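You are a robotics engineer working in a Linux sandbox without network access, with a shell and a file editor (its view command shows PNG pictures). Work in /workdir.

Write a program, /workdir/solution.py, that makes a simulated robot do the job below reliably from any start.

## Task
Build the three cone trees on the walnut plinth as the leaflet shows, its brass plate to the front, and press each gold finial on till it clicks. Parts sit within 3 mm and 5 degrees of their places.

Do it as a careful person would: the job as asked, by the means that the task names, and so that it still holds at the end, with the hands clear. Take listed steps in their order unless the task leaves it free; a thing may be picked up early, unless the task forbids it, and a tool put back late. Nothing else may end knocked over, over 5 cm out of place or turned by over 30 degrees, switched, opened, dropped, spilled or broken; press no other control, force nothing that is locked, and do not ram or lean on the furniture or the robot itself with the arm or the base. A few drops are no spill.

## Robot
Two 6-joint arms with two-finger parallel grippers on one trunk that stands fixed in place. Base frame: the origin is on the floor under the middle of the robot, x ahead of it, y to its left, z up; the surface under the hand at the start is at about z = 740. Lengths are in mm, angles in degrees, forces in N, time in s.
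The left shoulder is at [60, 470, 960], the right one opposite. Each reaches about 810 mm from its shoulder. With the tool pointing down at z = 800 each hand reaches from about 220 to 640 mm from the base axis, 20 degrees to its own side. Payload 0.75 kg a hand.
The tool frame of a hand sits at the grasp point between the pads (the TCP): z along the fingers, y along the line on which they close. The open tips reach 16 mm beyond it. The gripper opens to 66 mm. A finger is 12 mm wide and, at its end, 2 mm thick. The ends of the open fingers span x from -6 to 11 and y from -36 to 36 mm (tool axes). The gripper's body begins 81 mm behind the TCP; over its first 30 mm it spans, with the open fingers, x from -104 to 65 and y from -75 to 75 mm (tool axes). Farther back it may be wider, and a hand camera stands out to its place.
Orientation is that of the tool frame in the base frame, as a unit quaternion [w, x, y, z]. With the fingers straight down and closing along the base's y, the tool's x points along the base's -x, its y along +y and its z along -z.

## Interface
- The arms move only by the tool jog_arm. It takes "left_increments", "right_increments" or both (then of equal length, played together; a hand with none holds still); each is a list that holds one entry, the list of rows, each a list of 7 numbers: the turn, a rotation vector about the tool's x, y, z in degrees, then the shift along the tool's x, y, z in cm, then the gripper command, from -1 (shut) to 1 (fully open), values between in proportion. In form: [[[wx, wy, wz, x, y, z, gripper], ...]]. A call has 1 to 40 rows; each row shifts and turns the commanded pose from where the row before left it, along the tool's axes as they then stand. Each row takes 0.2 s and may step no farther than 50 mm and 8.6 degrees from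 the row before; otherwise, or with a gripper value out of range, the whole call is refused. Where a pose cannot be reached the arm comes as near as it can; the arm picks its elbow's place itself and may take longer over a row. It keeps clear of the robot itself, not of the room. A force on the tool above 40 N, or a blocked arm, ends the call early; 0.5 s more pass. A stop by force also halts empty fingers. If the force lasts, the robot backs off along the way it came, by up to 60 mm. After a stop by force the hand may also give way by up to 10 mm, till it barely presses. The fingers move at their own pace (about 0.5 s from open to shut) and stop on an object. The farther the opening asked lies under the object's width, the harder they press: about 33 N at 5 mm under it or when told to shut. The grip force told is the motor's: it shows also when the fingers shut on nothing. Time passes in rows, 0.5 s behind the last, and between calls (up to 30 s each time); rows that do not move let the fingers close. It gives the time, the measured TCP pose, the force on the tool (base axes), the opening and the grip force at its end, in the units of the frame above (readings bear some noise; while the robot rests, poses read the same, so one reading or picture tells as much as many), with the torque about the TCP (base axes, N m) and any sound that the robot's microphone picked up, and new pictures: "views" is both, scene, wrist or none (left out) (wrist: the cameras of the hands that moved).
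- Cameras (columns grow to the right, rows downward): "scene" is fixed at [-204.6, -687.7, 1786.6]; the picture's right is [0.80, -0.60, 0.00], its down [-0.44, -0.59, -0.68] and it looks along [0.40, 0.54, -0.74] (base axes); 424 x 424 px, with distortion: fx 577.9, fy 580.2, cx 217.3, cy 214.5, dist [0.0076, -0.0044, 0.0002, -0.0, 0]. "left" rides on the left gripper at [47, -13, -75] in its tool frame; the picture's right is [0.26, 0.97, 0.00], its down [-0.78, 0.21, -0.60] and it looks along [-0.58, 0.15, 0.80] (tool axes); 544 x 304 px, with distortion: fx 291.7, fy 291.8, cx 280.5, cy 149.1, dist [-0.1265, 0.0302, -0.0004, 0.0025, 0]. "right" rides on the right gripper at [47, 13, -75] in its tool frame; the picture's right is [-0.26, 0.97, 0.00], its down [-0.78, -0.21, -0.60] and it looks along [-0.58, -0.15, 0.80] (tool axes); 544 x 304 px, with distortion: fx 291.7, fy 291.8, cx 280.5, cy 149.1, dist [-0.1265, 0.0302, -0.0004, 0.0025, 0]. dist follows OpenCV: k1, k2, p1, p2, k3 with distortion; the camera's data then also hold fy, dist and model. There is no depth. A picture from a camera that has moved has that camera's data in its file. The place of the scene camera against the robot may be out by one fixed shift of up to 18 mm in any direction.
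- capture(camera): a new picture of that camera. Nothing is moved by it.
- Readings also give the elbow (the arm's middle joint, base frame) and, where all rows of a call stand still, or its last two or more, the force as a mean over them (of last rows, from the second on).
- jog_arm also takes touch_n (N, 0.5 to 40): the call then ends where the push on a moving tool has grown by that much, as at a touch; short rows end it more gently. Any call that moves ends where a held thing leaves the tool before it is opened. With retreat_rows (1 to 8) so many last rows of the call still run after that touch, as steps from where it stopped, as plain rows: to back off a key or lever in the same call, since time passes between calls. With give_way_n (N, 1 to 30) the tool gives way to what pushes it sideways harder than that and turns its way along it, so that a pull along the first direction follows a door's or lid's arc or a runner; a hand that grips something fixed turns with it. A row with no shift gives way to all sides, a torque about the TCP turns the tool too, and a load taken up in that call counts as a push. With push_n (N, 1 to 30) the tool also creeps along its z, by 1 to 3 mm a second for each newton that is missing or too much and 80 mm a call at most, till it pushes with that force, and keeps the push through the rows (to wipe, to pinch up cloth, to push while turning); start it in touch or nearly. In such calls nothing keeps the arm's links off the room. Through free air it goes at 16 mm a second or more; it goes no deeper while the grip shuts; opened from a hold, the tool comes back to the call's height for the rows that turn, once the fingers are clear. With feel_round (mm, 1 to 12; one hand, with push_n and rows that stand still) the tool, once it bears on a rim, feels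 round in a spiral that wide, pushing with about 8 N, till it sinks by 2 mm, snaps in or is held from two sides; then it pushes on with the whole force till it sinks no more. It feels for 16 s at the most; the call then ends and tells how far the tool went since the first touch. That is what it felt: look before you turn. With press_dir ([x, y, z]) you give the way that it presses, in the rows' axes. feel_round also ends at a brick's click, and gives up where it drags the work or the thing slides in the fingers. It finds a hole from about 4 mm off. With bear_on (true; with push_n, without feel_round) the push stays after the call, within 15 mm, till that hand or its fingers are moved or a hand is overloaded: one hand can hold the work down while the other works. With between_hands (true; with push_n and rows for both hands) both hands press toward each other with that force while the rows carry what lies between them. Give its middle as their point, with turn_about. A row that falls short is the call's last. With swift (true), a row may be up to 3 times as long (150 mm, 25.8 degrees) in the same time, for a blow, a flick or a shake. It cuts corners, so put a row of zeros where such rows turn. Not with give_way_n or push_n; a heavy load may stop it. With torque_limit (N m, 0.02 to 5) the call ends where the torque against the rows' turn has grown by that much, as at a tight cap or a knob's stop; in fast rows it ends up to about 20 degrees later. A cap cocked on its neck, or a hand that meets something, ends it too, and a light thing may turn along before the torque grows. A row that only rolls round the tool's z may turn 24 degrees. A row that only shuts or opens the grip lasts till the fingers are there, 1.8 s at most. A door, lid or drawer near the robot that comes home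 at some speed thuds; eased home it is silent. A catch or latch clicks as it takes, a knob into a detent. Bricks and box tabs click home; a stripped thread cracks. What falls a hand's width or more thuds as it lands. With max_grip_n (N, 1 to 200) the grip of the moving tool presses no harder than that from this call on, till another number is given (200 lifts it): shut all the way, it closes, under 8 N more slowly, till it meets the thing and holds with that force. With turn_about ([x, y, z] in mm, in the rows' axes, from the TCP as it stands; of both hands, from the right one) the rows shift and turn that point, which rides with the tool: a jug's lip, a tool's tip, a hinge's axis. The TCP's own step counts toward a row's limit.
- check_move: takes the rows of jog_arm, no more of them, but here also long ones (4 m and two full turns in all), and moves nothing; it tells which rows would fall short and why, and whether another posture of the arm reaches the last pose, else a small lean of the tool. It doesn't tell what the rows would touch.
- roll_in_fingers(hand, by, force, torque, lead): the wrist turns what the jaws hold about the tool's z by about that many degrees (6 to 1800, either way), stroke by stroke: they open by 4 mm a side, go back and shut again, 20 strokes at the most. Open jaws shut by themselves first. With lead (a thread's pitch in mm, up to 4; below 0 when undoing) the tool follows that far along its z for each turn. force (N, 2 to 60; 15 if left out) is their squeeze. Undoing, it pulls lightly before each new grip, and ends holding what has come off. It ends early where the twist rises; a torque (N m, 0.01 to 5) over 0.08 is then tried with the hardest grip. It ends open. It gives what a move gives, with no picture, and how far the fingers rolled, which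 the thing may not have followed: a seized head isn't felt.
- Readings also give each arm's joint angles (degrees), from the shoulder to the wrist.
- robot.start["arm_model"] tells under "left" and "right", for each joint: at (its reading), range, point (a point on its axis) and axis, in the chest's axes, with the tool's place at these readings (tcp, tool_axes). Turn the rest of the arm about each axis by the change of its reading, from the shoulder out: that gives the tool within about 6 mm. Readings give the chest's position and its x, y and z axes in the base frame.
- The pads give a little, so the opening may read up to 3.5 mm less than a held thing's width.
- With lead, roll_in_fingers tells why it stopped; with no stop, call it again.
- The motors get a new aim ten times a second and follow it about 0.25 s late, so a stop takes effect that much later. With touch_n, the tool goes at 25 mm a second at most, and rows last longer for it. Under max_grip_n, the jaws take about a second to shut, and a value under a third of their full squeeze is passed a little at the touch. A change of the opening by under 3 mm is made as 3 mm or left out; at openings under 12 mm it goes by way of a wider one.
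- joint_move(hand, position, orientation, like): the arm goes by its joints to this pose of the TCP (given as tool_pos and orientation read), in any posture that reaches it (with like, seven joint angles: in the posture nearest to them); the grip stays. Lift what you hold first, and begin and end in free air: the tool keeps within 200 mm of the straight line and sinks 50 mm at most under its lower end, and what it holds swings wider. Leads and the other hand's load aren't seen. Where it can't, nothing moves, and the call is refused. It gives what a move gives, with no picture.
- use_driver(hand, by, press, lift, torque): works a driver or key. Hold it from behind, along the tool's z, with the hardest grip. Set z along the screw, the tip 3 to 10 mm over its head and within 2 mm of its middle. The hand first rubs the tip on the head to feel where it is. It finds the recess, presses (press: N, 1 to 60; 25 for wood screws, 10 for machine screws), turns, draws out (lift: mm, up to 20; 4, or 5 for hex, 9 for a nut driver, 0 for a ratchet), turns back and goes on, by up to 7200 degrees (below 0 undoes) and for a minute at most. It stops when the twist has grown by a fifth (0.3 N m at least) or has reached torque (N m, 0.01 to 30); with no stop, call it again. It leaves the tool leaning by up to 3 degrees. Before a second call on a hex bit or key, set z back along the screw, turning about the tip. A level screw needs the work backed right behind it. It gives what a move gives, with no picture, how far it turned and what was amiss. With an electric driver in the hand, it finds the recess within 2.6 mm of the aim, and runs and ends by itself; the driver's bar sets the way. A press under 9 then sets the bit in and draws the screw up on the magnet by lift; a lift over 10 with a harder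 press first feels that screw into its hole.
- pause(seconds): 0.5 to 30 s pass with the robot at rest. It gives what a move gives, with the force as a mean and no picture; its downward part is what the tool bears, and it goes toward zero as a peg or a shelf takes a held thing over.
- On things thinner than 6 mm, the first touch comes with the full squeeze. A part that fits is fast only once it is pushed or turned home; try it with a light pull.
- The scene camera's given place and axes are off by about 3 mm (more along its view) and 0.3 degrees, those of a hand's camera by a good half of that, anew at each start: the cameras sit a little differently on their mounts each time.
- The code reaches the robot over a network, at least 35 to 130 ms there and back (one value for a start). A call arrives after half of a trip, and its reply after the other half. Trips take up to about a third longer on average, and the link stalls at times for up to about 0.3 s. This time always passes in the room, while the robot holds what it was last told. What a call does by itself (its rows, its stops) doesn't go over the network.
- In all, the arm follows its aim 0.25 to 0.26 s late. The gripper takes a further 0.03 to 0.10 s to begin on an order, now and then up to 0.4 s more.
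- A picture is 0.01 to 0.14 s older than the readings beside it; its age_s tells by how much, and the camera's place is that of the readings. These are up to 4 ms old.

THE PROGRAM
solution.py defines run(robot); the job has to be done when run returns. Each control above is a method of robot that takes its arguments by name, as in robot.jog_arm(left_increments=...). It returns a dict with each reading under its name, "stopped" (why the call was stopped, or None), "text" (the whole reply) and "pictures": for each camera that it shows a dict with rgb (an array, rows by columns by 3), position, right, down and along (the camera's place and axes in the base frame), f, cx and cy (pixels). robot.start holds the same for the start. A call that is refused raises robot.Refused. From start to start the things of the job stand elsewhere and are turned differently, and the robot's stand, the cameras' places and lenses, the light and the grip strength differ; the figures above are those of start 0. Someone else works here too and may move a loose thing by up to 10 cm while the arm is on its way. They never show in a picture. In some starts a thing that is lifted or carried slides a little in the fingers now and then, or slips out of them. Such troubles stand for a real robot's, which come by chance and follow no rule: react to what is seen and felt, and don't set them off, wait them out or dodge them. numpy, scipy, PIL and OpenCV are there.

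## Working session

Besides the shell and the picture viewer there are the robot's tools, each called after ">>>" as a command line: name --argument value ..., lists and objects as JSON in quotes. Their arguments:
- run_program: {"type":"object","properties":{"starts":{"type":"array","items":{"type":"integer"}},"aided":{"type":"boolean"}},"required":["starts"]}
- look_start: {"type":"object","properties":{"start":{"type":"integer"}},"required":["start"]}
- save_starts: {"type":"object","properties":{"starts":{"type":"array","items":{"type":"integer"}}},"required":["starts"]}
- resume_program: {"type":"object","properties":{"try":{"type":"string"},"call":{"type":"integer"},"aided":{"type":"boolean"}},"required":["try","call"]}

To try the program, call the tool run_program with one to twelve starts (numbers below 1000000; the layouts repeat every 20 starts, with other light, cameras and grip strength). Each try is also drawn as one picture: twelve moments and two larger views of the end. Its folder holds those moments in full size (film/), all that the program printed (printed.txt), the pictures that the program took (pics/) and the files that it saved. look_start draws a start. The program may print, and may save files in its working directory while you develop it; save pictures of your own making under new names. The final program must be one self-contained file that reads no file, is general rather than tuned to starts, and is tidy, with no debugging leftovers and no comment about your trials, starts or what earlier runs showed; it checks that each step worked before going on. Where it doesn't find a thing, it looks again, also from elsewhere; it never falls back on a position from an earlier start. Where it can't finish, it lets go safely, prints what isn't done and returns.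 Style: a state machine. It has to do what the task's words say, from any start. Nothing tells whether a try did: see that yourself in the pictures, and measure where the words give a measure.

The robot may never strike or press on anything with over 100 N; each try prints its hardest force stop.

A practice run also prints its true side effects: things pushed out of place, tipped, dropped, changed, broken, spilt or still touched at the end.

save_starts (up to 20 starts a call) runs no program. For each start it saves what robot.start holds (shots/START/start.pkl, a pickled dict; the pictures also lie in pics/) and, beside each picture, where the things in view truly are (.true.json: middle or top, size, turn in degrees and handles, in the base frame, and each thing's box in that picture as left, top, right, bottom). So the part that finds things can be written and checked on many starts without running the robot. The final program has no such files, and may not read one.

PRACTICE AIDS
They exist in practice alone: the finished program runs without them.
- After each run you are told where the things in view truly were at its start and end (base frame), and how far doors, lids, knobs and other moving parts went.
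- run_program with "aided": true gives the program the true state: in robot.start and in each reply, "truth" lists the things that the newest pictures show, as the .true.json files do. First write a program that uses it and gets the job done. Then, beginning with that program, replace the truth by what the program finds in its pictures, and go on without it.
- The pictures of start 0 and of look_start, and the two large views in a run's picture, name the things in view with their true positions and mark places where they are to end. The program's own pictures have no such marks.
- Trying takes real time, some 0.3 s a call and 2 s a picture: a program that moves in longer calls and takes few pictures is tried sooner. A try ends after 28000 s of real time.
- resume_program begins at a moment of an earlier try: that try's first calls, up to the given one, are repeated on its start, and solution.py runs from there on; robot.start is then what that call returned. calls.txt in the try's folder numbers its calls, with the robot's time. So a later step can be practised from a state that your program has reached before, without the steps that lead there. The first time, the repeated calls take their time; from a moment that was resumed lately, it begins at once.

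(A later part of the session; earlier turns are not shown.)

```bash
cd /workdir && cat src/70_job.py
```

```text
# ----------------------------------------------------------------------------- the job

# Poses of the right hand (azimuth, lean, x, y, z); the left hand's are their mirror images.
PARK = (0, 0, 280, -480, 1070)
SURVEY = [(10, -10, 240, -470, 1040), (0, -20, 330, -310, 1070), (-70, -10, 480, -160, 1020),
          (20, -10, 220, -130, 1040), (60, 0, 280, -140, 1070), (60, -10, 310, -210, 1070),
          (90, -10, 300, -160, 1040), (120, -40, 350, -140, 1040), (120, 0, 460, -160, 1040),
          (90, 0, 470, -500, 1070), (110, -20, 300, -500, 1020)]
SHOW, WATCH = (45, 35, 345, -20, 1020), (45, 35, 255, -70, 1095)
SURVEY_PLAY = np.array([25, 8, 45, 45, 20])
# Parts with much play are centred while they still hang free, and slide the last bit by themselves.
LET_GO_OVER_SEAT = {"cone": 1.5, "collar": 5.0}
RELAY_COST = 7.0
MOST_TROUBLES = 16
MOST_PRESSES = 3
MOST_TOURS = 3
MOST_NUDGES = 14
NUDGE_FROM = 2.0
TOLERANCE = 3.0
SIDES = ("right", "middle", "left")


def posture(kin, azimuth, lean, x, y, z):
    return kin.joints(attitude(kin.side * azimuth, lean), np.array([x, kin.side * y, z], float))


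@dataclasses.dataclass
class Move:
    """A part's way: which hand takes it and how, and to which tree or resting pose it goes."""

    hand: Hand
    part: Part
    rot: np.ndarray
    opening: float
    tree: int = None
    rest: Pose = None
    near: np.ndarray = None
    views: list = None
    failures: int = 0
    at_tree: bool = False


class Job:
    """The state machine: each state is a method that returns the next."""

    def __init__(self, robot):
        self.hands = [Hand(robot, "left"), Hand(robot, "right")]
        self.scene = self.move = self.hold = None
        self.troubles = self.nudges = 0
        self.relays = self.tours = 0  # Both count from the last change to a tree.
        self.askew = []
        self.doubted = []
        self.presses = [0, 0, 0]
        self.rng = np.random.default_rng(0)

    def run(self):
        state = self.calibrate
        while state is not None:
            try:
                state = state()
            except Trouble as trouble:
                print("trouble:", trouble)
                self.troubles += 1
                state = self.recover if self.troubles <= MOST_TROUBLES + 4 else self.abandon if self.hold else None
        self.report()

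    def report(self):
        """Prints what is not done."""
        trees = self.scene.trees if self.scene else [[], [], []]
        for tree, (side, parts) in enumerate(zip(SIDES, trees)):
            if len(parts) < len(LEAFLET):
                print(f"not done: the {side} tree lacks", ", ".join(step[tree].name for step in LEAFLET[len(parts):]))
            elif tree not in self.scene.clicked:
                print(f"not done: the {side} tree's finial has not clicked")
        for tree, part in self.scene.askew(TOLERANCE) if self.scene else []:
            print(f"not done: the {SIDES[tree]} tree's {part.kind.name} stands off its place")

    # ------------------------------------------------------------------------- getting about

    def other(self, hand):
        return self.hands[hand is self.hands[0]]

    def obstacles(self, hand, parked=True):
        other = self.other(hand)
        q = posture(other.kin, *PARK) if parked else other.q
        return (self.scene.things() if self.scene else []) + ROBOT_BODY + arm_blocks(other.kin, q)

    def load_of(self, hand):
        return self.hold.load if self.hold and self.hold.hand is hand else None

    def space(self, hand):
        return Space(hand.kin, self.obstacles(hand, parked=False), hand.opening, self.load_of(hand))

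    def look(self, hand):
        return self.hold.look() if self.load_of(hand) else hand.look()

    def go(self, hand, q):
        if np.abs(q - hand.q).max() < 2:
            return
        for margin in (20, 10, 4):
            corners = self.space(hand).route(hand.q, q, margin)
            if corners is not None:
                return hand.travel(corners)
        raise Trouble(f"no free way for the {hand.name} hand")

    def park(self, hand):
        self.go(hand, posture(hand.kin, *PARK))

    def tour(self, look):
        """What look gives at each hand's survey poses, which shift after a tour in vain."""
        sights = []
        for hand in self.hands:
            self.park(hand)
        for hand in self.hands:
            for pose in SURVEY:
                shifts = self.rng.uniform(-1, 1, (8, 5)) * SURVEY_PLAY * min(self.tours, 1)
                options = [q for q in (posture(hand.kin, *(pose + shift)) for shift in shifts) if not np.isnan(q).any()]
                options = [q for q in options if self.space(hand).room(q[None])[0] > 24]
                if options:
                    self.go(hand, options[0])
                    sights.append((hand, look(hand)))
            self.park(hand)
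        self.tours += 1
        return sights

    def look_round(self, hand, marks, near, ignoring):
        """Views of some marks from two sides, taken close to a posture."""
        views = []
        self.park(self.other(hand))
        for q in vantages(self.space(hand), hand.view.from_tool(), marks, near, ignoring + [self.scene.plinth], self.rng):
            self.go(hand, q)
            views.append(self.look(hand))
        return views

    def gauge(self, hold):
        """Has the other hand see from the side how a rod sits in the fingers: its foot may be out of its own hand's sight."""
        hand, other = hold.hand, self.other(hold.hand)
        self.go(hand, posture(hand.kin, *SHOW))
        self.go(other, posture(other.kin, *WATCH))
        other.set_opening(FULL_OPENING)
        own, side = hand.look(), other.look()
        side.screens += own.screens
        pose, support = fit_pose(hold.kind.shape, hold.pose(), [own, side], (3, 3, 3, 4, 4, 0), hold.kind.grip)
        if support > LEAST_SUPPORT["rod"]:
            hold.gripped = pose.within(*own.tool)
        self.park(other)
        hold.look()

    def come_before(self, move):
        self.park(self.other(move.hand))
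        place = grip_pose(self.scene, move.part, move.rot)[0]
        self.go(move.hand, move.hand.joints(move.rot, place - STAND_OFF * move.rot[:, 2]))
        move.hand.set_opening(move.opening)

    def close_on(self, move):
        """Comes down on a part and closes the fingers."""
        hand, part, rot = move.hand, move.part, move.rot
        place = grip_pose(self.scene, part, rot)[0]
        for up, back in ((0.7, 18), (1, 0), (0.4, 0), (0, 0)):
            hand.slide(rot, place + up * DESCENT * UP - back * rot[:, 2])
        hand.settle(rot, place, 2.0, 2)
        hand.set_opening(0, rest=5, max_grip_n=part.kind.force)
        hold = Hold(hand, part)
        if not hold.firm():
            raise Trouble(f"the fingers missed the {part.kind.name}")
        return hold

    def let_go(self, move):
        """Opens the fingers and draws back."""
        move.hand.relax()
        move.hand.set_opening(move.part.kind.opening, rest=3)
        self.hold = None
        rot, pos = move.hand.pose()
        move.hand.slide(rot, pos - STAND_OFF * rot[:, 2], rest=1)

    # ------------------------------------------------------------------------- planning

    def hover(self, hand, load, seat, entry):
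        """The tool's rotation for bringing a load into a pose, and the posture in which it hangs over the entry."""
        cost, rot = best_seating(hand.kin, self.obstacles(hand), load, seat, entry, least=0.5)
        if cost == np.inf:
            raise Trouble(f"no room to put the {load.kind.name} in its place")
        return rot, hand.joints(rot, entry + HOVER * UP - rot @ load.pose.foot)

    def resting_place(self, hand, load, lying, onward=lambda part: 0.0):
        """The best free pose on the board to leave a load in; onward gives the cost of going on from there."""
        board, kind, things = self.scene.board, load.kind, self.obstacles(hand)
        least, best = np.inf, None
        for x, y, azimuth, drop in self.rng.uniform((-150, -330, 0, -20), (150, 330, 360, 9), (400 if lying else 150, 4)):
            drop = max(drop, 0)
            spot = board.middle + board.rot @ [x, y, 4 + drop]
            left = Part(kind, kind.lying(spot, azimuth) if lying else Pose(spot))
            if gaps(left.surface(), things).min() > 22:
                cost = best_seating(hand.kin, things, load, left.pose, left.pose.foot)[0] + 3 * drop
                cost += onward(left) if cost < least else 0
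                if cost < least:
                    least, best = cost, left.pose
        if best is None:
            raise Trouble(f"no spot to put the {kind.name} down")
        return best

    def plan_move(self, parts, kinds):
        """The easiest of the moves that take loose parts to the trees, directly or by way of the board."""
        scene, ways = self.scene, list(itertools.product(self.hands, LEANS))

        def picks_of(part, numbers):
            return [best_pick(hand.kin, self.obstacles(hand), scene, part, lean) for hand, lean in (ways[i] for i in numbers)]

        def seat_cost(tree, hand, lean):
            things = [thing for thing in self.obstacles(hand) if thing not in parts]
            cost = best_seating(hand.kin, things, planned_load(kinds[tree], lean), *scene.way_onto(tree))[0]
            return cost + abs(lean - LEANS[0]) / 12

        picks = {part: picks_of(part, range(len(ways))) for part in parts}
        pick_costs = {part: np.array([pick[0] for pick in picks[part]]) for part in parts}
        seat_costs = {tree: np.array([seat_cost(tree, *way) for way in ways]) for tree in kinds}
        pairs = [(part, tree) for part in parts for tree, kind in kinds.items()
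                 if part.kind.name == kind.name and scene.threaded_on(part) in (None, tree)]
        direct = {(part, tree): (pick_costs[part] + seat_costs[tree]).min() for part, tree in pairs}
        relayed = {(part, tree): pick_costs[part].min() + seat_costs[tree].min() + RELAY_COST * 3 ** self.relays
                   + 50 * (part.kind.role == "rod" and part.stands()) for part, tree in pairs}
        costs = {pair: min(direct[pair], relayed[pair], 200) for pair in pairs}
        orders = itertools.permutations(parts + [None] * (len(kinds) - len(parts)))
        order = min(orders, key=lambda order: sum(costs.get(pair, 1000) for pair in zip(order, kinds)))
        part, tree = min(zip(order, kinds), key=lambda pair: costs.get(pair, 1000) - 100 * (
            pair in costs and scene.threaded_on(pair[0]) is not None))
        if costs.get((part, tree), 200) == 200:
            raise Trouble(f"no {kinds[tree].role} can be reached")
        part.kind = kinds[tree]
        if direct[part, tree] <= relayed[part, tree]:
            way = (pick_costs[part] + seat_costs[tree]).argmin()
            return Move(ways[way][0], part, *picks[part][way][1:], tree=tree)
        lying = not part.stands() or part.kind.role == "rod"
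        way, takers = pick_costs[part].argmin(), np.argsort(seat_costs[tree])[:8 if lying else 2]
        move = Move(ways[way][0], part, *picks[part][way][1:])
        move.rest = self.resting_place(move.hand, self.coming_load(move), lying, lambda left: min(
            pick[0] + seat_costs[tree][i] for i, pick in zip(takers, picks_of(left, takers))))
        self.relays += 1
        return move

    def coming_load(self, move):
        return Part(move.part.kind, move.part.pose.within(move.rot, grip_pose(self.scene, move.part, move.rot)[0]))

    def plan_press(self, tree):
        finial = self.scene.trees[tree][-1]
        ways = [best_press(hand.kin, self.obstacles(hand), finial) for hand in self.hands]
        way = np.argmin([cost for cost, _ in ways])
        if ways[way][0] == np.inf:
            raise Trouble("a finial cannot be reached")
        return Move(self.hands[way], finial, ways[way][1], finial.kind.opening, tree=tree)

    def plan_nudge(self, tree, part):
        ways = list(itertools.product(self.hands, LEANS))
        picks = [best_pick(hand.kin, self.obstacles(hand), self.scene, part, lean) for hand, lean in ways]
        way = np.argmin([pick[0] + lean / 30 for pick, (_, lean) in zip(picks, ways)])
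        if picks[way][0] == np.inf:
            raise Trouble(f"a {part.kind.name} cannot be reached")
        return Move(ways[way][0], part, *picks[way][1:], tree=tree)

    # ------------------------------------------------------------------------- states

    def calibrate(self):
        """Looks the table over, finds the arms' errors from those pictures, and then the parts."""
        pictures = self.tour(Hand.picture)
        for hand in self.hands:
            hand.fix_mount()
        for hand in self.hands:
            hand.kin.cal = CAL_START.copy()
        views = [HandView(picture, hand.kin, hand.opening) for hand, picture in pictures]
        holes = Calibration(views).solve()
        for (hand, _), view in zip(pictures, views):
            hand.view = view
        self.scene = Scene(holes, Plan(views, *TABLE_AREA))
        return self.choose

    def survey(self):
        """Looks the table over again."""
        scene, move, held = self.scene, self.move, self.hold and self.hold.load
        plan = Plan([view for _, view in self.tour(self.look)], *TABLE_AREA)
        scene.see_trees(plan)
        scene.take_stock(plan, held)
        due = move and scene.wanted().get(move.tree) is move.part.kind
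        if held:
            return self.carry if due or move.tree is None else self.set_aside
        lost = due and move.at_tree and scene.missing(move.part.kind.role)
        return self.inspect if lost and self.tours < MOST_TOURS else self.choose

    def choose(self):
        """Picks the next move of the leaflet's present step."""
        scene, kinds = self.scene, self.scene.wanted()
        self.move = None
        for tree, parts in enumerate(scene.trees):
            if len(parts) == len(LEAFLET) and tree not in scene.clicked and self.presses[tree] < MOST_PRESSES:
                self.presses[tree] += 1
                self.move = self.plan_press(tree)
                return self.press
        if not kinds:
            return self.review
        role = next(iter(kinds.values())).role
        if role == "cone" and len(kinds) == 3 and not self.tours:
            return self.survey  # The close fits may have shifted the plinth.
        parts = [part for part in scene.loose if part.kind.role == role]
        if len(parts) < len(kinds) and self.tours < (2 if parts else MOST_TOURS):
            raise Trouble(f"a {role} was not found")
        if not parts:
            return self.finish
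        self.move = self.plan_move(parts, kinds)
        in_the_way = scene.threaded_on(self.move.part) is not None
        return self.approach if self.move.tree is None or in_the_way else self.sight

    def sight(self):
        """Measures the top of the tree from two sides, with the hand that is going to work there."""
        scene, move, hand, tree = self.scene, self.move, self.move.hand, self.move.tree
        seat, top = scene.way_onto(tree)
        move.near = self.hover(hand, self.load_of(hand) or self.coming_load(move), seat, top)[1]
        marks = top + np.vstack([[0, 0, 0], 11 * RING[::8]] + [[0, 0, 7], [0, 0, -12], [0, 0, -22]] * bool(scene.trees[tree]))
        move.views = self.look_round(hand, marks, move.near, scene.trees[tree])
        scene.see_top(tree, move.views)
        return self.mate if self.hold else self.approach

    def approach(self):
        """Brings the hand before the part and measures it from there."""
        hand, part = self.move.hand, self.move.part
        self.come_before(self.move)
        spread = (2, 2, 0.5, 0.5, 0.5, 0) if part.stands() else (2, 2, 0.5, 1, 1, 4)
        pose, support = fit_pose(part.kind.shape, part.pose, [hand.look()], spread, part.kind.grip)
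        # Edges can be faint in the hand's shadow, so a part that a new survey has found at the same spot is believed.
        found_again = any(np.linalg.norm(part.middle() - spot) < 5 for spot in self.doubted)
        if support < (0.09 if found_again else LEAST_SUPPORT[part.kind.role]):
            self.doubted.append(part.middle())
            raise Trouble(f"the {part.kind.name} was not seen where it had been")
        part.pose = pose
        return self.grasp

    def grasp(self):
        """Takes the part and lifts it."""
        scene, part, hold = self.scene, self.move.part, self.close_on(self.move)
        scene.loose.remove(part)
        self.hold, foot, tree = hold, hold.pose().foot, scene.threaded_on(part)
        if tree is not None:
            hold.rise(max(scene.way_onto(tree)[1][2] + HOVER, foot[2] + 10))
        elif part.kind.role == "rod" and part.stands():
            hold.rise(foot[2] + LIFT)
        else:
            hold.move(foot + LIFT * UP, step=8.0)
        return self.carry

    def carry(self):
        """Sees how the part sits in the fingers."""
        move, hold, before = self.move, self.hold, self.hold.gripped
        hold.look()
        if not hold.firm():
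            raise Trouble(f"the {hold.kind.name} has slipped")
        if hold.kind.role == "rod" and (move.failures or hold.gripped is not before):
            self.gauge(hold)
        return self.leave if move.tree is None else self.mate if move.views else self.sight

    def mate(self):
        """Threads the part onto its tree and lowers it; a finial is pressed as hard as the grip allows."""
        scene, hold, hand, tree = self.scene, self.hold, self.hold.hand, self.move.tree
        role = hold.kind.role
        hold.rot, q = self.hover(hand, hold.load, *scene.way_onto(tree))
        self.go(hand, q)
        self.move.at_tree, hand.clicked = True, False
        view = hold.check()
        if role == "finial":
            scene.see_top(tree, self.move.views + [view])
        seat, entry = scene.way_onto(tree)
        end = seat.foot + LET_GO_OVER_SEAT.get(role, 0) * UP
        if role in LET_GO_OVER_SEAT:
            start = entry + 5 * UP
            hold.move(start)
        else:
            start = hold.enter(entry)
        if role in ("spool", "disc"):
            start = hold.enter(entry - TENON_LENGTH * UP)
        if role == "finial":
            hold.sink(start, start - 4.5 * UP, 2.5, 2)
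            if hold.pose().foot[2] - end[2] < MOST_HEIGHT[role] and not hand.clicked:
                hold.press(end, 18, 1.8)
        elif hold.set_down(start, end) > (12 if role == "rod" else 5):
            raise Trouble(f"the {hold.kind.name} did not go all the way down")
        if role in LET_GO_OVER_SEAT:
            hold.centre(end)
        return self.release

    def leave(self):
        """Puts the part down on the board, or a rod back into the rack."""
        hold, rest = self.hold, self.move.rest
        slot = hold.kind.role == "rod" and rest.axis[2] > 0.7
        entry = rest.foot + 25 * slot * UP
        hold.rot, q = self.hover(hold.hand, hold.load, rest, entry)
        self.go(hold.hand, q)
        hold.check(rest.axis)
        hold.set_down(hold.enter(entry) if slot else entry + HOVER * UP, rest.foot)
        return self.release

    def release(self):
        """Lets the part go."""
        move = self.move
        self.let_go(move)
        if move.tree is not None:
            return self.inspect
        self.scene.loose.append(Part(move.part.kind, move.rest))
        return self.choose

    def inspect(self):
        """Looks whether the part sits on its tree as it should; in doubt also from other sides."""
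        scene, move, hand, tree, kind = self.scene, self.move, self.move.hand, self.move.tree, self.move.part.kind
        loose = [part for part in scene.loose if part is not move.part]
        supposed = [Part(kind, pose) for pose in scene.places_on(tree, kind)]
        scene.loose, views = loose + supposed, [hand.look()]
        part = scene.see_placed(tree, kind, views)
        if not (part and scene.sits(tree, part, views)):
            middle = (part or supposed[0]).pose.at(kind.grip)
            marks = middle + np.vstack([[0, 0, 0], kind.width / 2 * RING[::8], 35 * UP * (kind.role == "cone")])
            views += self.look_round(hand, marks, move.near, scene.trees[tree] + supposed)
            part = scene.see_placed(tree, kind, views)
        scene.loose = loose
        if part is None:
            raise Trouble(f"the {kind.name} is not on its tree")
        if kind.role == "finial" and hand.clicked:
            scene.clicked.add(tree)
        elif not scene.sits(tree, part, views):
            scene.loose.append(part)
            self.troubles += 1
            return self.choose if self.troubles <= MOST_TROUBLES else self.finish
        scene.trees[tree].append(part)
        self.relays = self.tours = 0
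        return self.choose

    def press(self):
        """Pinches a finial that has not yet clicked from above, and presses it home."""
        scene, move, hand, finial, rot = self.scene, self.move, self.move.hand, self.move.part, self.move.rot
        self.park(self.other(hand))
        move.near = hand.joints(rot, press_pose(finial, rot) + OVER_PINCH * UP)
        self.go(hand, move.near)
        hand.set_opening(move.opening)
        scene.loose.append(scene.trees[move.tree].pop())
        move.at_tree, hand.clicked = True, False
        finial.pose, support = fit_pose(FINIAL, finial.pose, [hand.look()], (2.5, 2.5, 1, 1, 1, 0), BALL)
        if support > LEAST_SUPPORT["finial"]:
            place = press_pose(finial, rot)
            for above in (12, 6, 2, 0):
                hand.slide(rot, place + above * UP)
            hand.settle(rot, place, 1.0, 5)
            hand.set_opening(PINCH_OPENING, rest=4, max_grip_n=finial.kind.force)
            if not hand.clicked:
                Hold(hand, finial).press(scene.holes[move.tree] * [1, 1, 0] + finial.pose.foot * UP, 29, 5.0)
            hand.set_opening(move.opening, rest=3)
            hand.slide(rot, place + OVER_PINCH * UP, rest=1)
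        return self.inspect

    def review(self):
        """Has the finished trees surveyed, and what stands off its hole straightened, till nothing does."""
        if not self.tours:
            return self.survey
        self.askew = self.scene.askew(NUDGE_FROM)
        return self.straighten if self.askew and self.nudges < MOST_NUDGES else self.finish

    def straighten(self):
        """Takes hold of a cone or finial on its tree and brings it right over the hole."""
        tree, part = self.askew.pop(0)
        self.nudges, self.tours = self.nudges + 1, 0
        self.move = self.plan_nudge(tree, part)
        self.come_before(self.move)
        hold = self.close_on(self.move)
        hold.centre(self.scene.holes[tree] * [1, 1, 0] + (hold.pose().foot[2] + 1) * UP)
        self.let_go(self.move)
        return self.straighten if self.askew else self.review

    def back_off(self, hand):
        """Takes a hand straight out of where it works: up if it holds a part, else open and backward."""
        hand.send([], rest=3)
        if self.hold and not self.hold.firm():
            self.hold = None
        if self.hold is None:
            hand.set_opening(self.move.opening, rest=3)
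        rot, pos = hand.pose()
        close = self.space(hand).room(hand.q[None])[0] < 12
        if close and self.hold:
            self.hold.rot, foot = rot, self.hold.pose().foot
            tree = self.scene.threaded_on(Part(self.hold.kind, self.hold.pose()))
            clear = BOARD_TOP + LIFT if tree is None else self.scene.way_onto(tree)[1][2] + HOVER
            self.hold.rise(max(clear, foot[2] + 5))
        elif close:
            hand.slide(rot, pos - STAND_OFF * rot[:, 2])
        rot, pos = hand.pose()
        shifts = np.array([up * UP - back * rot[:, 2] for up in (110, 70) for back in (0, 40, 80)])
        _, gap = self.space(hand).along(rot, pos + np.linspace(0.25, 1, 4)[:, None] * shifts[:, None])
        if pos[2] < 900 and gap.max() > 8 and self.hold is None:
            hand.slide(rot, pos + shifts[np.argmax(gap > 8)], step=20.0)

    def recover(self):
        """Gets clear after a trouble, and then tries again, puts the part down or looks about."""
        move, last = self.move, self.troubles > MOST_TROUBLES
        if self.hold and move.at_tree and move.hand.clicked:
            return self.release
        if move:
            self.back_off(move.hand)
            move.failures, move.views = move.failures + 1, None
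        if self.hold and (last or move.failures > 2):
            return self.set_aside
        if last:
            return self.finish
        if self.hold and move.failures == 1:
            return self.carry
        return self.survey if self.scene else self.calibrate

    def set_aside(self):
        """Chooses a place to put the held part down: a rod's slot in the rack, or a free spot on the board."""
        move, part, rod = self.move, self.move.part, self.hold.kind.role == "rod"
        if rod and part.stands() and self.scene.threaded_on(part) is None:
            move.rest = part.pose
        else:
            move.rest = self.resting_place(move.hand, self.hold.load, rod or not part.stands())
        move.tree, move.at_tree = None, False
        return self.carry

    def abandon(self):
        """Lowers a part that could not be put anywhere till it bears on something, and lets it go there."""
        hold, hand = self.hold, self.hold.hand
        height = self.space(hand).measure(hand.q[None])[1][0] - TABLE_TOP
        self.hold, hold.rot, foot = None, hand.pose()[0], hold.pose().foot
        with contextlib.suppress(Trouble):
            hold.sink(foot, foot - height * UP, 8, 2)
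        self.let_go(self.move)
        return self.finish

    def finish(self):
        for hand in self.hands:
            self.park(hand)


def run(robot):
    Job(robot).run()
```

```bash
cd /workdir && cat src/50_hand.py && cat src/60_plan.py && cat dev/expX.py dev/expX_bare.py
```

```text
# ----------------------------------------------------------------------------- moving a hand

FRICTION = np.array([0.17, 0.37, 0.42, 0.16, 0.25, 0.18])
STIFFNESS = np.radians([43.0, 265.0, 227.0, 10.0, 37.0, 10.4])
# How far the joints give under the arm's weight when the upper arm, and when the forearm, is level.
DROOP = np.array([[0, 1.08, 0, 0, 0, 0], [0, 0.80, 0.37, 0, 0, 0]])
FULL_OPENING = 66.0
SLIDE = 3.0


class Hand:
    """Moves one arm. Each command leads the joints by the angles that weight and friction take up."""

    def __init__(self, robot, name):
        self.robot, self.name = robot, name
        self.kin = Kinematics(1 if name == "right" else -1)
        self.grip = 1.0
        self.lead = self.sense = self.sliding = np.zeros(6)
        self.clicked = False
        self.mounts = []
        self.view = None
        self.read(robot.start)

    def read(self, reply):
        self.reply = reply
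        w, x, y, z = reply[self.name + "_orientation"]
        self.told = Rotation.from_quat([x, y, z, w]).as_matrix(), np.array(reply[self.name + "_tool_pos"], float)
        self.q = self.kin.read_joints(*self.told)
        if np.isnan(self.q).any():
            self.q = np.delete(np.array(reply[self.name + "_joint angles"], float), 2)
        self.opening = float(reply[self.name + "_opening"])
        self.heard = "".join(line for line in reply["text"].splitlines() if line.startswith("heard"))
        self.clicked |= "snap" in self.heard or "click" in self.heard

    def pose(self):
        return self.kin.pose(self.q)

    def picture(self):
        """A new picture; each also tells once more how the camera is given to sit on the tool."""
        picture = self.robot.capture(camera=self.name)["pictures"][self.name]
        view, (rot, pos) = View(picture), self.told
        self.mounts.append((rot.T @ view.rot, (view.eye - pos) @ rot))
        return picture

    def fix_mount(self):
        rots, places = zip(*self.mounts)
        self.kin.mount = Rotation.from_matrix(rots).mean().as_matrix(), np.mean(places, 0)

    def look(self):
        self.view = HandView(self.picture(), self.kin, self.opening)
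        self.q = self.view.q
        return self.view

    def friction(self, q):
        """The shoulder's friction grows with the arm's reach."""
        reach = np.linalg.norm((self.kin.chain(q)[1] - self.kin.shoulder)[:2])
        return FRICTION + np.array([0, 0.00163 * reach, 0, 0, 0, 0])

    def rows_to(self, aims):
        """The rows that lead from the last command through some sets of joint angles."""
        track = [self.q + self.lead]
        for aim in aims:
            rot, pos = self.kin.read_pose(np.array([track[-1], aim]))
            size = max(np.linalg.norm(pos[1] - pos[0]) / 42, np.linalg.norm(turn_of(rot[0].T @ rot[1])) / 7.5)
            track += list(np.linspace(track[-1], aim, int(size) + 2)[1:])
        track = np.array(track)
        slopes = np.column_stack([track[:, 1] + UPPER_BEND, track[:, 1] + track[:, 2]])
        rot, pos = self.kin.read_pose(track - np.sin(np.radians(slopes)) @ DROOP)
        return [[*turn_of(rot[i].T @ rot[i + 1]), *((pos[i + 1] - pos[i]) @ rot[i] / 10), self.grip]
                for i in range(len(track) - 1)]

    def send(self, aims, rest=0, **options):
        """Commands the joint angles in turn, and then so many rows of rest."""
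        rows = np.array(self.rows_to(aims) + [[0, 0, 0, 0, 0, 0, self.grip]] * rest, float).tolist()
        before, command = self.q, aims[-1] if len(aims) else self.q + self.lead
        for i in range(0, len(rows), 40):
            try:
                self.read(self.robot.jog_arm(**{self.name + "_increments": [rows[i:i + 40]]}, views="none", **options))
            except self.robot.Refused as refusal:
                raise Trouble(f"a move was refused: {refusal}") from refusal
            stop = self.reply["stopped"] or "out of reach" * ("out of reach" in self.reply["text"])
            if stop:
                self.lead = self.sliding = np.zeros(6)
                raise Trouble(f"the {self.name} arm stopped early: {stop}")
        self.lead = command - self.q
        self.sliding = self.sense * (self.sense * (self.q - before) * JOINT_LEVERS > SLIDE)

    def make_up(self, share, expected=0.0):
        """Has the next commands make up for a share of the joints' lag that friction doesn't explain."""
        lag, friction = self.lead - expected, self.friction(self.q)
        explained = np.where(self.sliding != 0, self.sliding * friction, np.clip(lag, -friction, friction))
        self.lead = self.lead - share * (lag - explained)
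        return share * (lag - explained)

    def aims_for(self, track):
        """The commands under which the joints follow a track of joint angles."""
        ways = np.diff(np.vstack([self.q, track]), axis=0) * JOINT_LEVERS
        senses = np.clip(ways * len(track) / 0.3, -1, 1)
        self.sense = np.trunc(senses[-1])
        return [q + sense * self.friction(q) for q, sense in zip(track, senses)]

    def joints(self, rot, pos):
        q = self.kin.joints(rot, pos)
        if np.isnan(q).any():
            raise Trouble(f"a place is out of the {self.name} arm's reach")
        return q

    def slide(self, rot, pos, step=12.0, free=True, **options):
        """Moves the tool along the straight way to a true pose; free tells that it meets nothing."""
        rot0, pos0 = self.pose()
        swing, length = turn_of(rot @ rot0.T), np.linalg.norm(pos - pos0)
        count = int(max(length / step, np.linalg.norm(swing) / 4)) + 1
        t = np.arange(1, count + 1)[:, None] / count
        self.send(self.aims_for(self.joints(turn(t * swing) @ rot0, pos0 + t * (pos - pos0))), **options)
        if free:
            self.make_up(0.45 if length < 30 else 0.8)

    def settle(self, rot, pos, within, tries):
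        """Corrects till the tool is at the pose."""
        for _ in range(tries):
            if np.linalg.norm(self.pose()[1] - pos) < within:
                break
            self.slide(rot, pos)

    def pushing(self, rot, pos, contact, force):
        """The command under which a point of the tool pushes down with that force, in that pose."""
        q = self.joints(rot, pos)
        rots, places = self.kin.pose(q + 0.01 * np.vstack([np.zeros(6), np.eye(6)]))
        heights = (places + rots @ contact)[:, 2] / 1000
        torques = force * (heights[0] - heights[1:]) / np.radians(0.01)
        return q + np.sign(self.joints(rot, pos - UP) - q) * self.friction(q) + torques / STIFFNESS

    def push(self, rot, pos, contact, forces):
        """Goes through some forces, a row for each, at the height at which the tool is."""
        self.send([self.pushing(rot, pos * [1, 1, 0] + self.pose()[1] * UP, contact, force) for force in forces])

    def relax(self):
        """Stops pushing on whatever the tool touches."""
        count = int(np.linalg.norm(self.lead * JOINT_LEVERS) / 8) + 1
        self.send(np.linspace(self.q + self.lead, self.q, count + 1)[1:])

    def travel(self, corners):
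        """Runs along straight lines in joint space, slowly at both ends."""
        corners = np.vstack([self.q, corners])
        fine = np.vstack([np.linspace(a, b, 60, endpoint=False) for a, b in zip(corners, corners[1:])] + [corners[-1]])
        rot, pos = self.kin.read_pose(fine)
        swing = np.linalg.norm(turn_of(np.swapaxes(rot[:-1], 1, 2) @ rot[1:]), axis=1)
        steps = np.maximum(np.linalg.norm(np.diff(pos, axis=0), axis=1), 5 * swing) + 1e-6
        done = np.cumsum(steps) - steps / 2
        speed = np.minimum(32, 10 + 0.4 * np.minimum(done, steps.sum() - done))
        clock = np.concatenate([[0], np.cumsum(steps / speed)])
        ticks = np.linspace(0, clock[-1], int(clock[-1]) + 2)[1:]
        self.send(self.aims_for(np.column_stack([np.interp(ticks, clock, angles) for angles in fine.T])), rest=1)
        self.make_up(1.0)

    def set_opening(self, width, rest=2, **options):
        self.grip = float(np.clip(2 * width / FULL_OPENING - 1, -1, 1))
        self.send([], rest, **options)


# ----------------------------------------------------------------------------- choosing postures

AZIMUTHS = np.arange(-180, 180, 6.0)
LEANS = (35, 25, 45, 55, 70, 90, 18, 10)
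STAND_OFF = 65.0
DESCENT = 6.0
HOVER = 17.0
LIFT = 45.0
PAD_MIDDLE = 3.0
# To push harder than friction allows, the fingertips pinch a finial's ball above its widest part.
PINCHED_BALL = np.array([3.5, 0.0, 24.5])
PINCH_OPENING = 11.0
OVER_PINCH = 24.0


def way_cost(q, gap, least=2.5):
    """Prefers room, and postures away from full stretch and from the joints' limits."""
    q = np.nan_to_num(q)
    excess = [(60 - q[..., 2]) / 22, (32 - q[..., 4]) / 9, (q[..., 4] - 105) / 9, np.abs(q[..., 3]) / 45,
              (np.abs(q[..., 5]) - 60) / 50]
    strain = sum(np.maximum(term, 0) ** 2 for term in excess).max(1)
    return np.where(gap >= least, strain + (np.maximum(12 - gap, 0) / 4) ** 2, np.inf)


def grip_pose(scene, part, rot):
    """Where the tool stands when it grips a part with that rotation, and by how much the floor holds it up."""
    kind = part.kind
    place = part.pose.at(kind.grip) - rot @ [PAD_MIDDLE, 0, kind.depth]
    halves = np.outer([-1, 1], [kind.width / 2, kind.opening / 2 + 2]).ravel()
    tips = box((-1, 8), halves, (16.5,)) @ np.swapaxes(rot, -1, -2) + place[..., None, :]
    raised = np.maximum((scene.floor_at(tips) - 1.5 - tips[..., 2]).max(-1), 0)
    return place + raised[..., None] * UP, raised


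def press_pose(finial, rot):
    return finial.pose.at(BALL) - rot @ PINCHED_BALL


def planned_load(kind, lean):
    """A part as it would sit in the fingers, in the tool's axes."""
    axis = UP @ attitude(0, lean)
    return Part(kind, Pose([PAD_MIDDLE, 0, kind.depth] - kind.grip * axis, axis))


def best_pick(kin, things, scene, part, lean):
    """The cost of the best way to pick a part up, with the tool's rotation and the fingers' opening."""
    kind = part.kind
    rots = frame_of(part.pose.axis) @ attitude(AZIMUTHS, lean)
    places, raised = grip_pose(scene, part, rots)
    ups, backs = np.array([0, 1, 0.6, 0])[:, None] * DESCENT, np.array([0, 0, 0.4, 1])[:, None] * STAND_OFF
    ways = places[:, None] + ups * UP - backs * rots[:, None, :, 2]
    others = [thing for thing in things if thing is not part]
    if not part.stands() and part.bounds()[0][2] > PLINTH_TOP - 8:
        others = [thing for thing in others if thing is not scene.plinth]
    floor = TABLE_TOP - 3
    lifts = places[:, None] + np.array([[0, 0, 20], [0, 0, LIFT]])
    lifting = Space(kin, others, kind.width).along(rots[:, None], lifts, floor)[1]
    picks = []
    for opening, penalty in ((kind.opening, 0.0), (kind.width + 11, 2.5)):
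        q, gap = Space(kin, others, opening).along(rots[:, None], ways, floor)
        own = Space(kin, [part], opening).along(rots[:, None], ways, floor)[1]
        gap = np.where((own > 1.5) & (raised < 6.5), np.minimum(gap, lifting), -1)
        cost = way_cost(q, gap) + (raised / 2.5) ** 2 + penalty
        picks.append((cost.min(), rots[cost.argmin()], opening))
    return min(picks, key=lambda pick: pick[0])


def best_seating(kin, things, load, seat, entry, least=5.5):
    """The cost of the best way to lower a load from entry into a pose, and the tool's rotation."""
    forward = unit(np.cross([0, 1, 0], load.pose.axis))
    upright = np.array([forward, np.cross(load.pose.axis, forward), load.pose.axis])
    rots = frame_of(seat.axis) @ about(2, AZIMUTHS) @ upright
    places = np.linspace(entry + HOVER * UP, seat.foot + 2 * UP, 5) - (rots @ load.pose.foot)[:, None]
    retreat = places[:, -1:] - np.array([[0.4], [1]]) * STAND_OFF * rots[:, None, :, 2]
    ways = np.concatenate([places, retreat], 1)
    cost = way_cost(*Space(kin, things, load.kind.opening).along(rots[:, None], ways, BOARD_TOP - 1), least)
    return cost.min(), rots[cost.argmin()]


def best_press(kin, things, finial):
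    """The cost of the best way to press a finial home, and the tool's rotation."""
    azimuths, leans = (grid.ravel() for grid in np.meshgrid(AZIMUTHS, np.arange(0, 25, 3)))
    rots = attitude(azimuths, leans)
    ways = press_pose(finial, rots)[:, None] + np.outer([0, OVER_PINCH], UP)
    others = [thing for thing in things if thing is not finial]
    q, gap = Space(kin, others, finial.kind.opening).along(rots[:, None], ways)
    cost = way_cost(q, gap) + (leans / 9) ** 2 + np.nan_to_num(q[:, 0, 5] / 60) ** 2
    return cost.min(), rots[cost.argmin()]


def vantages(space, eye, marks, near, ignoring, rng):
    """Up to two postures, close to a given one, from which the camera sees the marks from different sides.

    eye is the camera's view in the tool's axes."""
    swing, lean, reach, u, v = rng.uniform((-65, 0, 100, 0.12, 0.15), (65, 42, 210, 0.88, 0.85), (1200, 5)).T
    across = space.kin.pose(near)[0][:, 1]
    rots = attitude(np.degrees(np.arctan2(-across[0], across[1])) + swing, lean)
    spots = eye.eye + reach[:, None] * eye.rays(np.column_stack([u, v]) * eye.size)
    places = marks[0] - (rots @ spots[..., None])[..., 0]
    seen = eye.sees((marks - places[:, None]) @ rots, 8).mean(1)
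    keep = np.flatnonzero(seen > 0.5)
    q, gap = space.along(rots[keep, None], places[keep, None])
    keep, q, gap = keep[gap > 14], q[gap > 14], gap[gap > 14]
    if not len(keep):
        return []
    eyes = places[keep] + rots[keep] @ eye.eye
    lines = marks + np.linspace(0.05, 0.8, 16)[:, None, None, None] * (eyes[:, None] - marks)
    hidden = (gaps(lines, [thing for thing in space.things if thing not in ignoring]) < 1).any(0).mean(1)
    effort = np.linalg.norm((q[:, 0] - near) * JOINT_LEVERS, axis=1)
    cost = 12 * (1 - seen[keep] + hidden) + 0.5 * way_cost(q, gap - 10) + reach[keep] / 100 + effort / 300
    bearings = unit(eyes - marks[0])
    first = cost.argmin()
    apart = np.degrees(np.arccos(np.clip(bearings @ bearings[first], -1, 1)))
    second = (cost + (np.maximum(40 - apart, 0) / 16) ** 2).argmin()
    return [q[i, 0] for i in dict.fromkeys((second, first))]
# every finial goes through the pinch press
_press = Hold.press
def press(h, seat, hardest, slack):
    if hardest > 20: return _press(h, seat, hardest, slack)
    h.sink(h.pose().foot * [1, 1, 0] + (seat[2] + 5) * UP, seat + 2 * UP, 2.5, 2)
Hold.press = press
STEPS = [LEAFLET[0], LEAFLET[5]]
def _wanted(s):
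    step = s.step(); return {t: STEPS[step][t] for t, p in enumerate(s.trees) if len(p) == step < 2}
def _way(s, tree):
    hole, parts = s.holes[tree], s.trees[tree]
    return Pose(hole + STEPS[min(len(parts), 1)][tree].seat * UP), parts[0].top() if parts else hole
Scene.wanted, Scene.way_onto = _wanted, _way
Scene.see_trees = lambda s, plan: None
_choose = Job.choose
def choose(j):
    for tree, parts in enumerate(j.scene.trees):
        if len(parts) == 2 and tree not in j.scene.clicked and j.presses[tree] < 3:
            j.presses[tree] += 1; j.move = j.plan_press(tree); return j.press
    return _choose(j) if j.scene.wanted() else j.finish
Job.choose = choose
Job.report = lambda j: print(j.presses, j.scene.clicked)
# after the click, go on to the full force to see what the pinch can bear
_press2 = Hold.press
def press2(h, seat, hardest, slack):
    _press2(h, seat, hardest, slack)
    if hardest > 20 and h.hand.clicked and h.hand.opening > 14: log('   AGAIN'); _press2(h, seat - UP, hardest, slack)
Hold.press = press2
```

```bash
cd /workdir && cat dev/wrap.py; cat src/25_gripper.py; grep -n -i -A12 "finial" src/37_parts.py | head -80; wc -l runs/050_*/log.txt
```

```text
# ===== development wrapper (not part of the final program)
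import pickle, time, traceback, sys
np.set_printoptions(precision=1, suppress=True, linewidth=170)
LOGF = None
def log(*a): print(*a, file=LOGF, flush=True)
class Recorder:
    def __init__(s, robot):
        s.robot, s.start, s.Refused, s.n, s.t = robot, robot.start, robot.Refused, 0, 0
        s.f = open('tape0000.pkl', 'wb'); pickle.dump(dict(robot.start), s.f); s.truth = []
    def __getattr__(s, name):
        def call(**k):
            r = getattr(s.robot, name)(**k); s.n += 1; s.t = r.get('t', s.t)
            if s.f.tell() > 33e6: s.f = open('tape%04d.pkl' % s.n, 'wb')
            pickle.dump((name, k, dict(r)), s.f); s.f.flush()
            if name == 'capture': s.truth = r.get('truth') or []
            odd = [l for l in r['text'].split('\n') if l.startswith('heard') or 'reach' in l]
            if r.get('stopped') or odd: log('      !!', s.n, r.get('stopped'), odd)
            return r
        return call
DEV = {}
def wrap(owner, name, after=None, before=None):
    fn = getattr(owner, name) if not isinstance(owner, dict) else owner[name]
    def w(*a, **k):
        if before: before(*a, **k)
        r = fn(*a, **k)
        if after: after(r, *a, **k)
        return r
    w.__name__ = name
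    if isinstance(owner, dict): owner[name] = w
    else: setattr(owner, name, w)
def tilt(p): return angle_between(p.axis, UP)
def near_truth(name, P):
    T = [t for t in DEV['rec'].truth if name.split()[-1] in t['name']]
    if not T: return ''
    t = min(T, key=lambda t: np.linalg.norm(np.array(t['centre']) - P)); return f"T{t['centre']} {t['tilt']}"
def instrument():
    rec = lambda: DEV['rec']
    for n in [n for n in ('calibrate survey choose approach grasp carry sight mate leave release recover set_aside abandon finish press inspect straighten').split() if hasattr(Job, n)]:
        wrap(Job, n, before=lambda j, n=n: log(f'[{rec().n} t{rec().t:.0f} c{time.process_time():.0f}] {n}'))
    def chosen(r, j):
        m = j.move
        if m: log('   ==', m.hand.name, ('press ' if r.__name__ == 'press' else '') + m.part.kind.name, m.part.pose.foot, 'tilt %.0f' % tilt(m.part.pose), '->', m.tree, m.rest and (m.rest.foot, m.rest.axis), 'lean %.0f' % angle_between(-m.rot[:, 2], m.part.pose.axis), 'q', m.hand.kin.joints(m.rot, grip_pose(j.scene, m.part, m.rot)[0]))
    wrap(Job, 'choose', after=chosen, before=lambda j: open('state_%d.pkl' % rec().n, 'wb').write(freeze(j)))
    def stock(r, s, plan, held=None): log('   stock', len(s.loose), [(p.kind.name.split()[0][:5], *p.pose.foot.round().astype(int).tolist(), round(tilt(p.pose))) for p in s.loose], 'holes', s.holes.ravel())
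    wrap(Scene, 'take_stock', after=stock)
    wrap(Job, 'review', before=lambda j: j.tours and log('   REVIEW', *[(p.middle() - h)[:2] for h, t in zip(j.scene.holes, j.scene.trees) for p in (t[3], t[5])]))
    wrap(Job, 'plan_nudge', after=lambda m, j, tree, part: log('   NUDGE', m.hand.name, part.kind.name, tree, 'lean %.0f' % angle_between(-m.rot[:, 2], UP)))
    FITS = open('fits.pkl', 'wb')
    wrap(HandView, '__init__', after=lambda r, v, *a: setattr(v, 'n', rec().n))
    def record(who, r, shape, guess, views, spread, pivot):
        name = next((k.name for st in LEAFLET for k in st if k.shape is shape), None) or next(k for k, v in globals().items() if v is shape)
        vs = [(v.n, v.rot, v.eye, [(a, b, [x.corners.astype('f4') for x in c]) for a, b, c in v.screens], v.tool) for v in views]
        pickle.dump(dict(who=who, name=name, n=rec().n, guess=(guess.foot, guess.axis), spread=spread, pivot=pivot, views=vs, pose=(r[0].foot, r[0].axis), support=r[1], truth=rec().truth), FITS); FITS.flush()
    def fitted(r, shape, guess, views, spread, pivot=0.0):
        who = sys._getframe(2).f_code.co_name
        if who == 'look' and spread is IN_HAND: record(who, r, shape, guess, views, spread, pivot)
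        if who in ('resting_pose', 'find_rods', '<listcomp>', '<genexpr>', 'look', 'fit_finial', 'find_fallen'): return
        record(who, r, shape, guess, views, spread, pivot)
        log('   fit', who, 'd', r[0].at(pivot) - guess.at(pivot), 'foot', r[0].foot, 'tilt %.1f sup %.2f' % (tilt(r[0]), r[1]), near_truth(DEV['job'].move.part.kind.name, r[0].foot) if DEV['job'].move else '')
    wrap(globals(), 'fit_pose', after=fitted)
    def looked(r, h):
        p = h.load.pose; log('   held', rec().n, p.at(h.kind.grip), 'lean %.1f side %.1f' % (np.degrees(np.arctan2(-p.axis[0], -p.axis[2])), np.degrees(p.axis[1])), 'open', h.hand.opening, 'mid', h.pose().at(h.kind.shape.height / 2), near_truth(h.kind.name, h.pose().foot))
    wrap(Hold, 'look', after=looked)
    def held(r, h, hand, part): log('   grip', h.gripped.at(h.kind.grip), 'lean %.1f' % np.degrees(np.arctan2(-h.gripped.axis[0], -h.gripped.axis[2])), 'open', hand.opening, 'y off %.1f' % part.pose.within(*hand.pose()).at(h.kind.grip)[1])
    wrap(Hold, '__init__', after=held)
    def moved(r, h, foot, **k): DEV.setdefault('mv', []).append((foot[2], h.pose().foot - foot))
    wrap(Hold, 'move', after=moved)
    def flush(tag):
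        def f(r, h, *a, **k): log('     ', tag, rec().n, r if r is not None else '', ' '.join('%.0f:(%.1f %.1f %.1f)' % (z, *e) for z, e in DEV.pop('mv', [])))
        return f
    wrap(Hold, 'sink', after=flush('sink')); wrap(Hold, 'centre', after=flush('centre'))
    wrap(globals(), 'collar_on', after=lambda r, cone, views: log('   collar %.1f %.2f' % ((r[0].foot - cone.top())[2], r[1])))
    def pushed(r, hand, rot, pos, contact, force): log('      push', max(force), 'z %.1f' % (hand.pose()[1] + hand.pose()[0] @ contact)[2], hand.pose()[1] + hand.pose()[0] @ contact - pos - rot @ contact, np.array(hand.reply[hand.name + '_force']), hand.opening, hand.reply[hand.name + '_grasp_force'])
    wrap(Hand, 'push', after=pushed)
    def travelled(r, hand, corners, *a, **k):
        if DEV['job'].scene: log('      go', hand.name, len(corners), hand.q, 'miss', hand.pose()[1] - hand.kin.pose(corners[-1])[1])
    wrap(Hand, 'travel', after=travelled)
    wrap(Scene, 'sits', after=lambda r, s, tree, part, views: log('   book', tree, part.kind.name, r, len(views)))
    wrap(Trouble, '__init__', before=lambda s, *a: log('   TROUBLE', rec().n, *a))
    wrap(Job, '__init__', before=lambda j, r: DEV.update(job=j))
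import io, base64, zlib
def freeze(job):
    class P(pickle.Pickler):
        def persistent_id(s, o):
            if o is DEV['rec']: return ('robot',)
            if isinstance(o, Kind): return ('kind',) + next((i, k) for i, st in enumerate(LEAFLET) for k, x in enumerate(st) if x is o)
            if isinstance(o, type) and o.__name__ in ('Job Hand Kinematics Scene Block Part Pose Move').split(): return ('cls', o.__name__)
            if isinstance(o, dict) and 'text' in o or isinstance(o, View): return ('none',)
    f = io.BytesIO(); d = {k: v for k, v in job.__dict__.items() if k not in ('move', 'hold')}; P(f).dump(d); return f.getvalue()
def thaw(data):
    class U(pickle.Unpickler):
        def persistent_load(s, p):
            return {'robot': lambda: DEV['rec'], 'kind': lambda: LEAFLET[p[1]][p[2]], 'cls': lambda: globals()[p[1]], 'none': lambda: None}[p[0]]()
    return U(io.BytesIO(data)).load()
RESUME = None
def real_run(robot):
    job = Job(robot)
    if RESUME:
        job.__dict__.update(thaw(zlib.decompress(base64.b64decode(RESUME[1])))); robot.n = RESUME[0]
        for h in job.hands: h.read(robot.start) if h.name + '_opening' in robot.start else None; h.look()
        job.calibrate = job.choose
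    job.run()
def run(robot):
    global LOGF
    LOGF = open('log.txt', 'w'); DEV['rec'] = Recorder(robot); instrument()
    try: real_run(DEV['rec'])
    except Exception:
        log(traceback.format_exc()); print(traceback.format_exc()[-200:])
    s = DEV['job'].scene
    print('built', [len(t) for t in s.trees] if s else None, 'calls', DEV['rec'].n, 'cpu %.0f' % time.process_time(), 'MB', __import__('resource').getrusage(0).ru_maxrss // 1024)


@functools.lru_cache(maxsize=None)
def gripper_solids(opening, side):
    """The gripper as convex bodies in the tool's axes: the fingers first, then the body."""
    half = opening / 2
    bodies = []
    for s in (1, -1):
        sections = [((-1, 8), 0, 2, 16.5), ((-8, 12), 0, 9, 0), ((-24, 25), 3.5, 29, -35), ((-29, 29), 5, 29, -50)]
        bodies.append(np.vstack([box(xs, (s * (half + a), s * (half + b)), (z,)) for xs, a, b, z in sections]))
    bodies += [box((-22, 21), (s * (half - 4), s * (half + 29)), (-73, -52)) for s in (1, -1)]
    bodies.append(box((-25, 23), (-75, 75), (-100, -73)))
    bodies.append(box((-40, 12), (-16, 16), (-135, -85)))
    bodies.append([[x, y, z] for x, z in ((-104, -96), (-64, -113), (-74, -135), (-112, -118), (-40, -135))
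                   for y in (-22, 22)])
    bodies.append(box((23, 64), (13 * side - 11, 13 * side + 11), (-93, -71)))
    bodies.append(np.vstack([40 * heading(np.arange(0, 360, 45.0)) + z * UP for z in (-135, -230)]))
    return [Solid(corners) for corners in bodies]


@functools.lru_cache(maxsize=None)
def gripper_points(opening, side):
    """Points spread over the gripper's outside: those of the fingers, and those of the body."""
    solids, groups = gripper_solids(opening, side), []
    for solid in solids:
        triangles = solid.corners[ConvexHull(solid.corners).simplices]
        shares = np.array([[a, b, 24 - a - b] for a in range(25) for b in range(25 - a)]) / 24
        points = (shares @ triangles).reshape(-1, 3)
        points = points[np.unique(np.floor(points / 10), axis=0, return_index=True)[1]]
        points = points[np.min([other.distance(points) for other in solids], 0) > -1]
        groups.append(np.vstack([solid.corners, points]))
    return np.vstack(groups[:2]), np.vstack(groups[2:])
25:FINIAL = Shape([(3.2, 0), (7.6, 0), (9.9, 3), (11.25, 6.5), (11.5, 10.5), (11.3, 14.5), (9.6, 18.3), (5, 23.1), (0, 30.6)],
26-               smooth=range(1, 8))
27-HOLE = Shape([(0, 0), (5.4, 0), (0, 0.01)])
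28-TENON = Shape([(0, 0), (2.95, 0), (2.95, 10), (1.7, TENON_LENGTH), (0, TENON_LENGTH)], smooth=(2,))
29-ROD_TOP = rod_shape(60)
30-PLINTH_FACE = Oblong(89.3, 319.2)
31-BALL = 11.0
32-BALL_SHAPE = Shape([(11.3 * np.sin(a), BALL - BALL * np.cos(a)) for a in np.linspace(0, np.pi, 9)], smooth=range(9))
33-
34-
35-@dataclasses.dataclass(eq=False)
36-class Kind:
37-    """What a part looks like, how it is held and how high above the plinth its foot belongs."""
--
75:def finial(cone_height):
76:    return Kind("finial", "finial", FINIAL, ((11.8, 11),), cone_height + 39.0, 12, 10, 22.5, 44, 200)
77-
78-
79-SPOOL_KIND = Kind("spool", "spool", SPOOL, ((17, 34), (5.3, 34)), 0.0, 32, 8, 34, 54, 200)
80-# The leaflet: its steps in order, each with the trees from the robot's right to its left.
81-LEAFLET = [
82-    [rod("short rod", 151.5), rod("long rod", 191.5), rod("medium rod", 171.5)],
83-    [SPOOL_KIND] * 3,
84-    [disc("small disc", 29), disc("large disc", 39), disc("medium disc", 34)],
85-    [cone("brocade cone", 27.5, 80), cone("paisley cone", 37.5, 120), cone("striped cone", 32.5, 100)],
86-    [collar(80), collar(120), collar(100)],
87:    [finial(80), finial(120), finial(100)],
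88-]
89:CONE_STEP, FINIAL_STEP = 3, 5
90-
91-
92-class Part:
93-    def __init__(self, kind, pose):
94-        self.kind, self.pose = kind, pose
95-
96-    def stands(self):
97-        return self.pose.axis[2] > 0.7
98-
99-    def middle(self):
100-        return self.pose.at(self.kind.shape.height / 2)
101-
   257 runs/050_start104/log.txt
   283 runs/050_start125/log.txt
   315 runs/050_start128/log.txt
   303 runs/050_start129/log.txt
   200 runs/050_start203/log.txt
   296 runs/050_start215/log.txt
   233 runs/050_start5002/log.txt
   240 runs/050_start91210/log.txt
  2127 total
```

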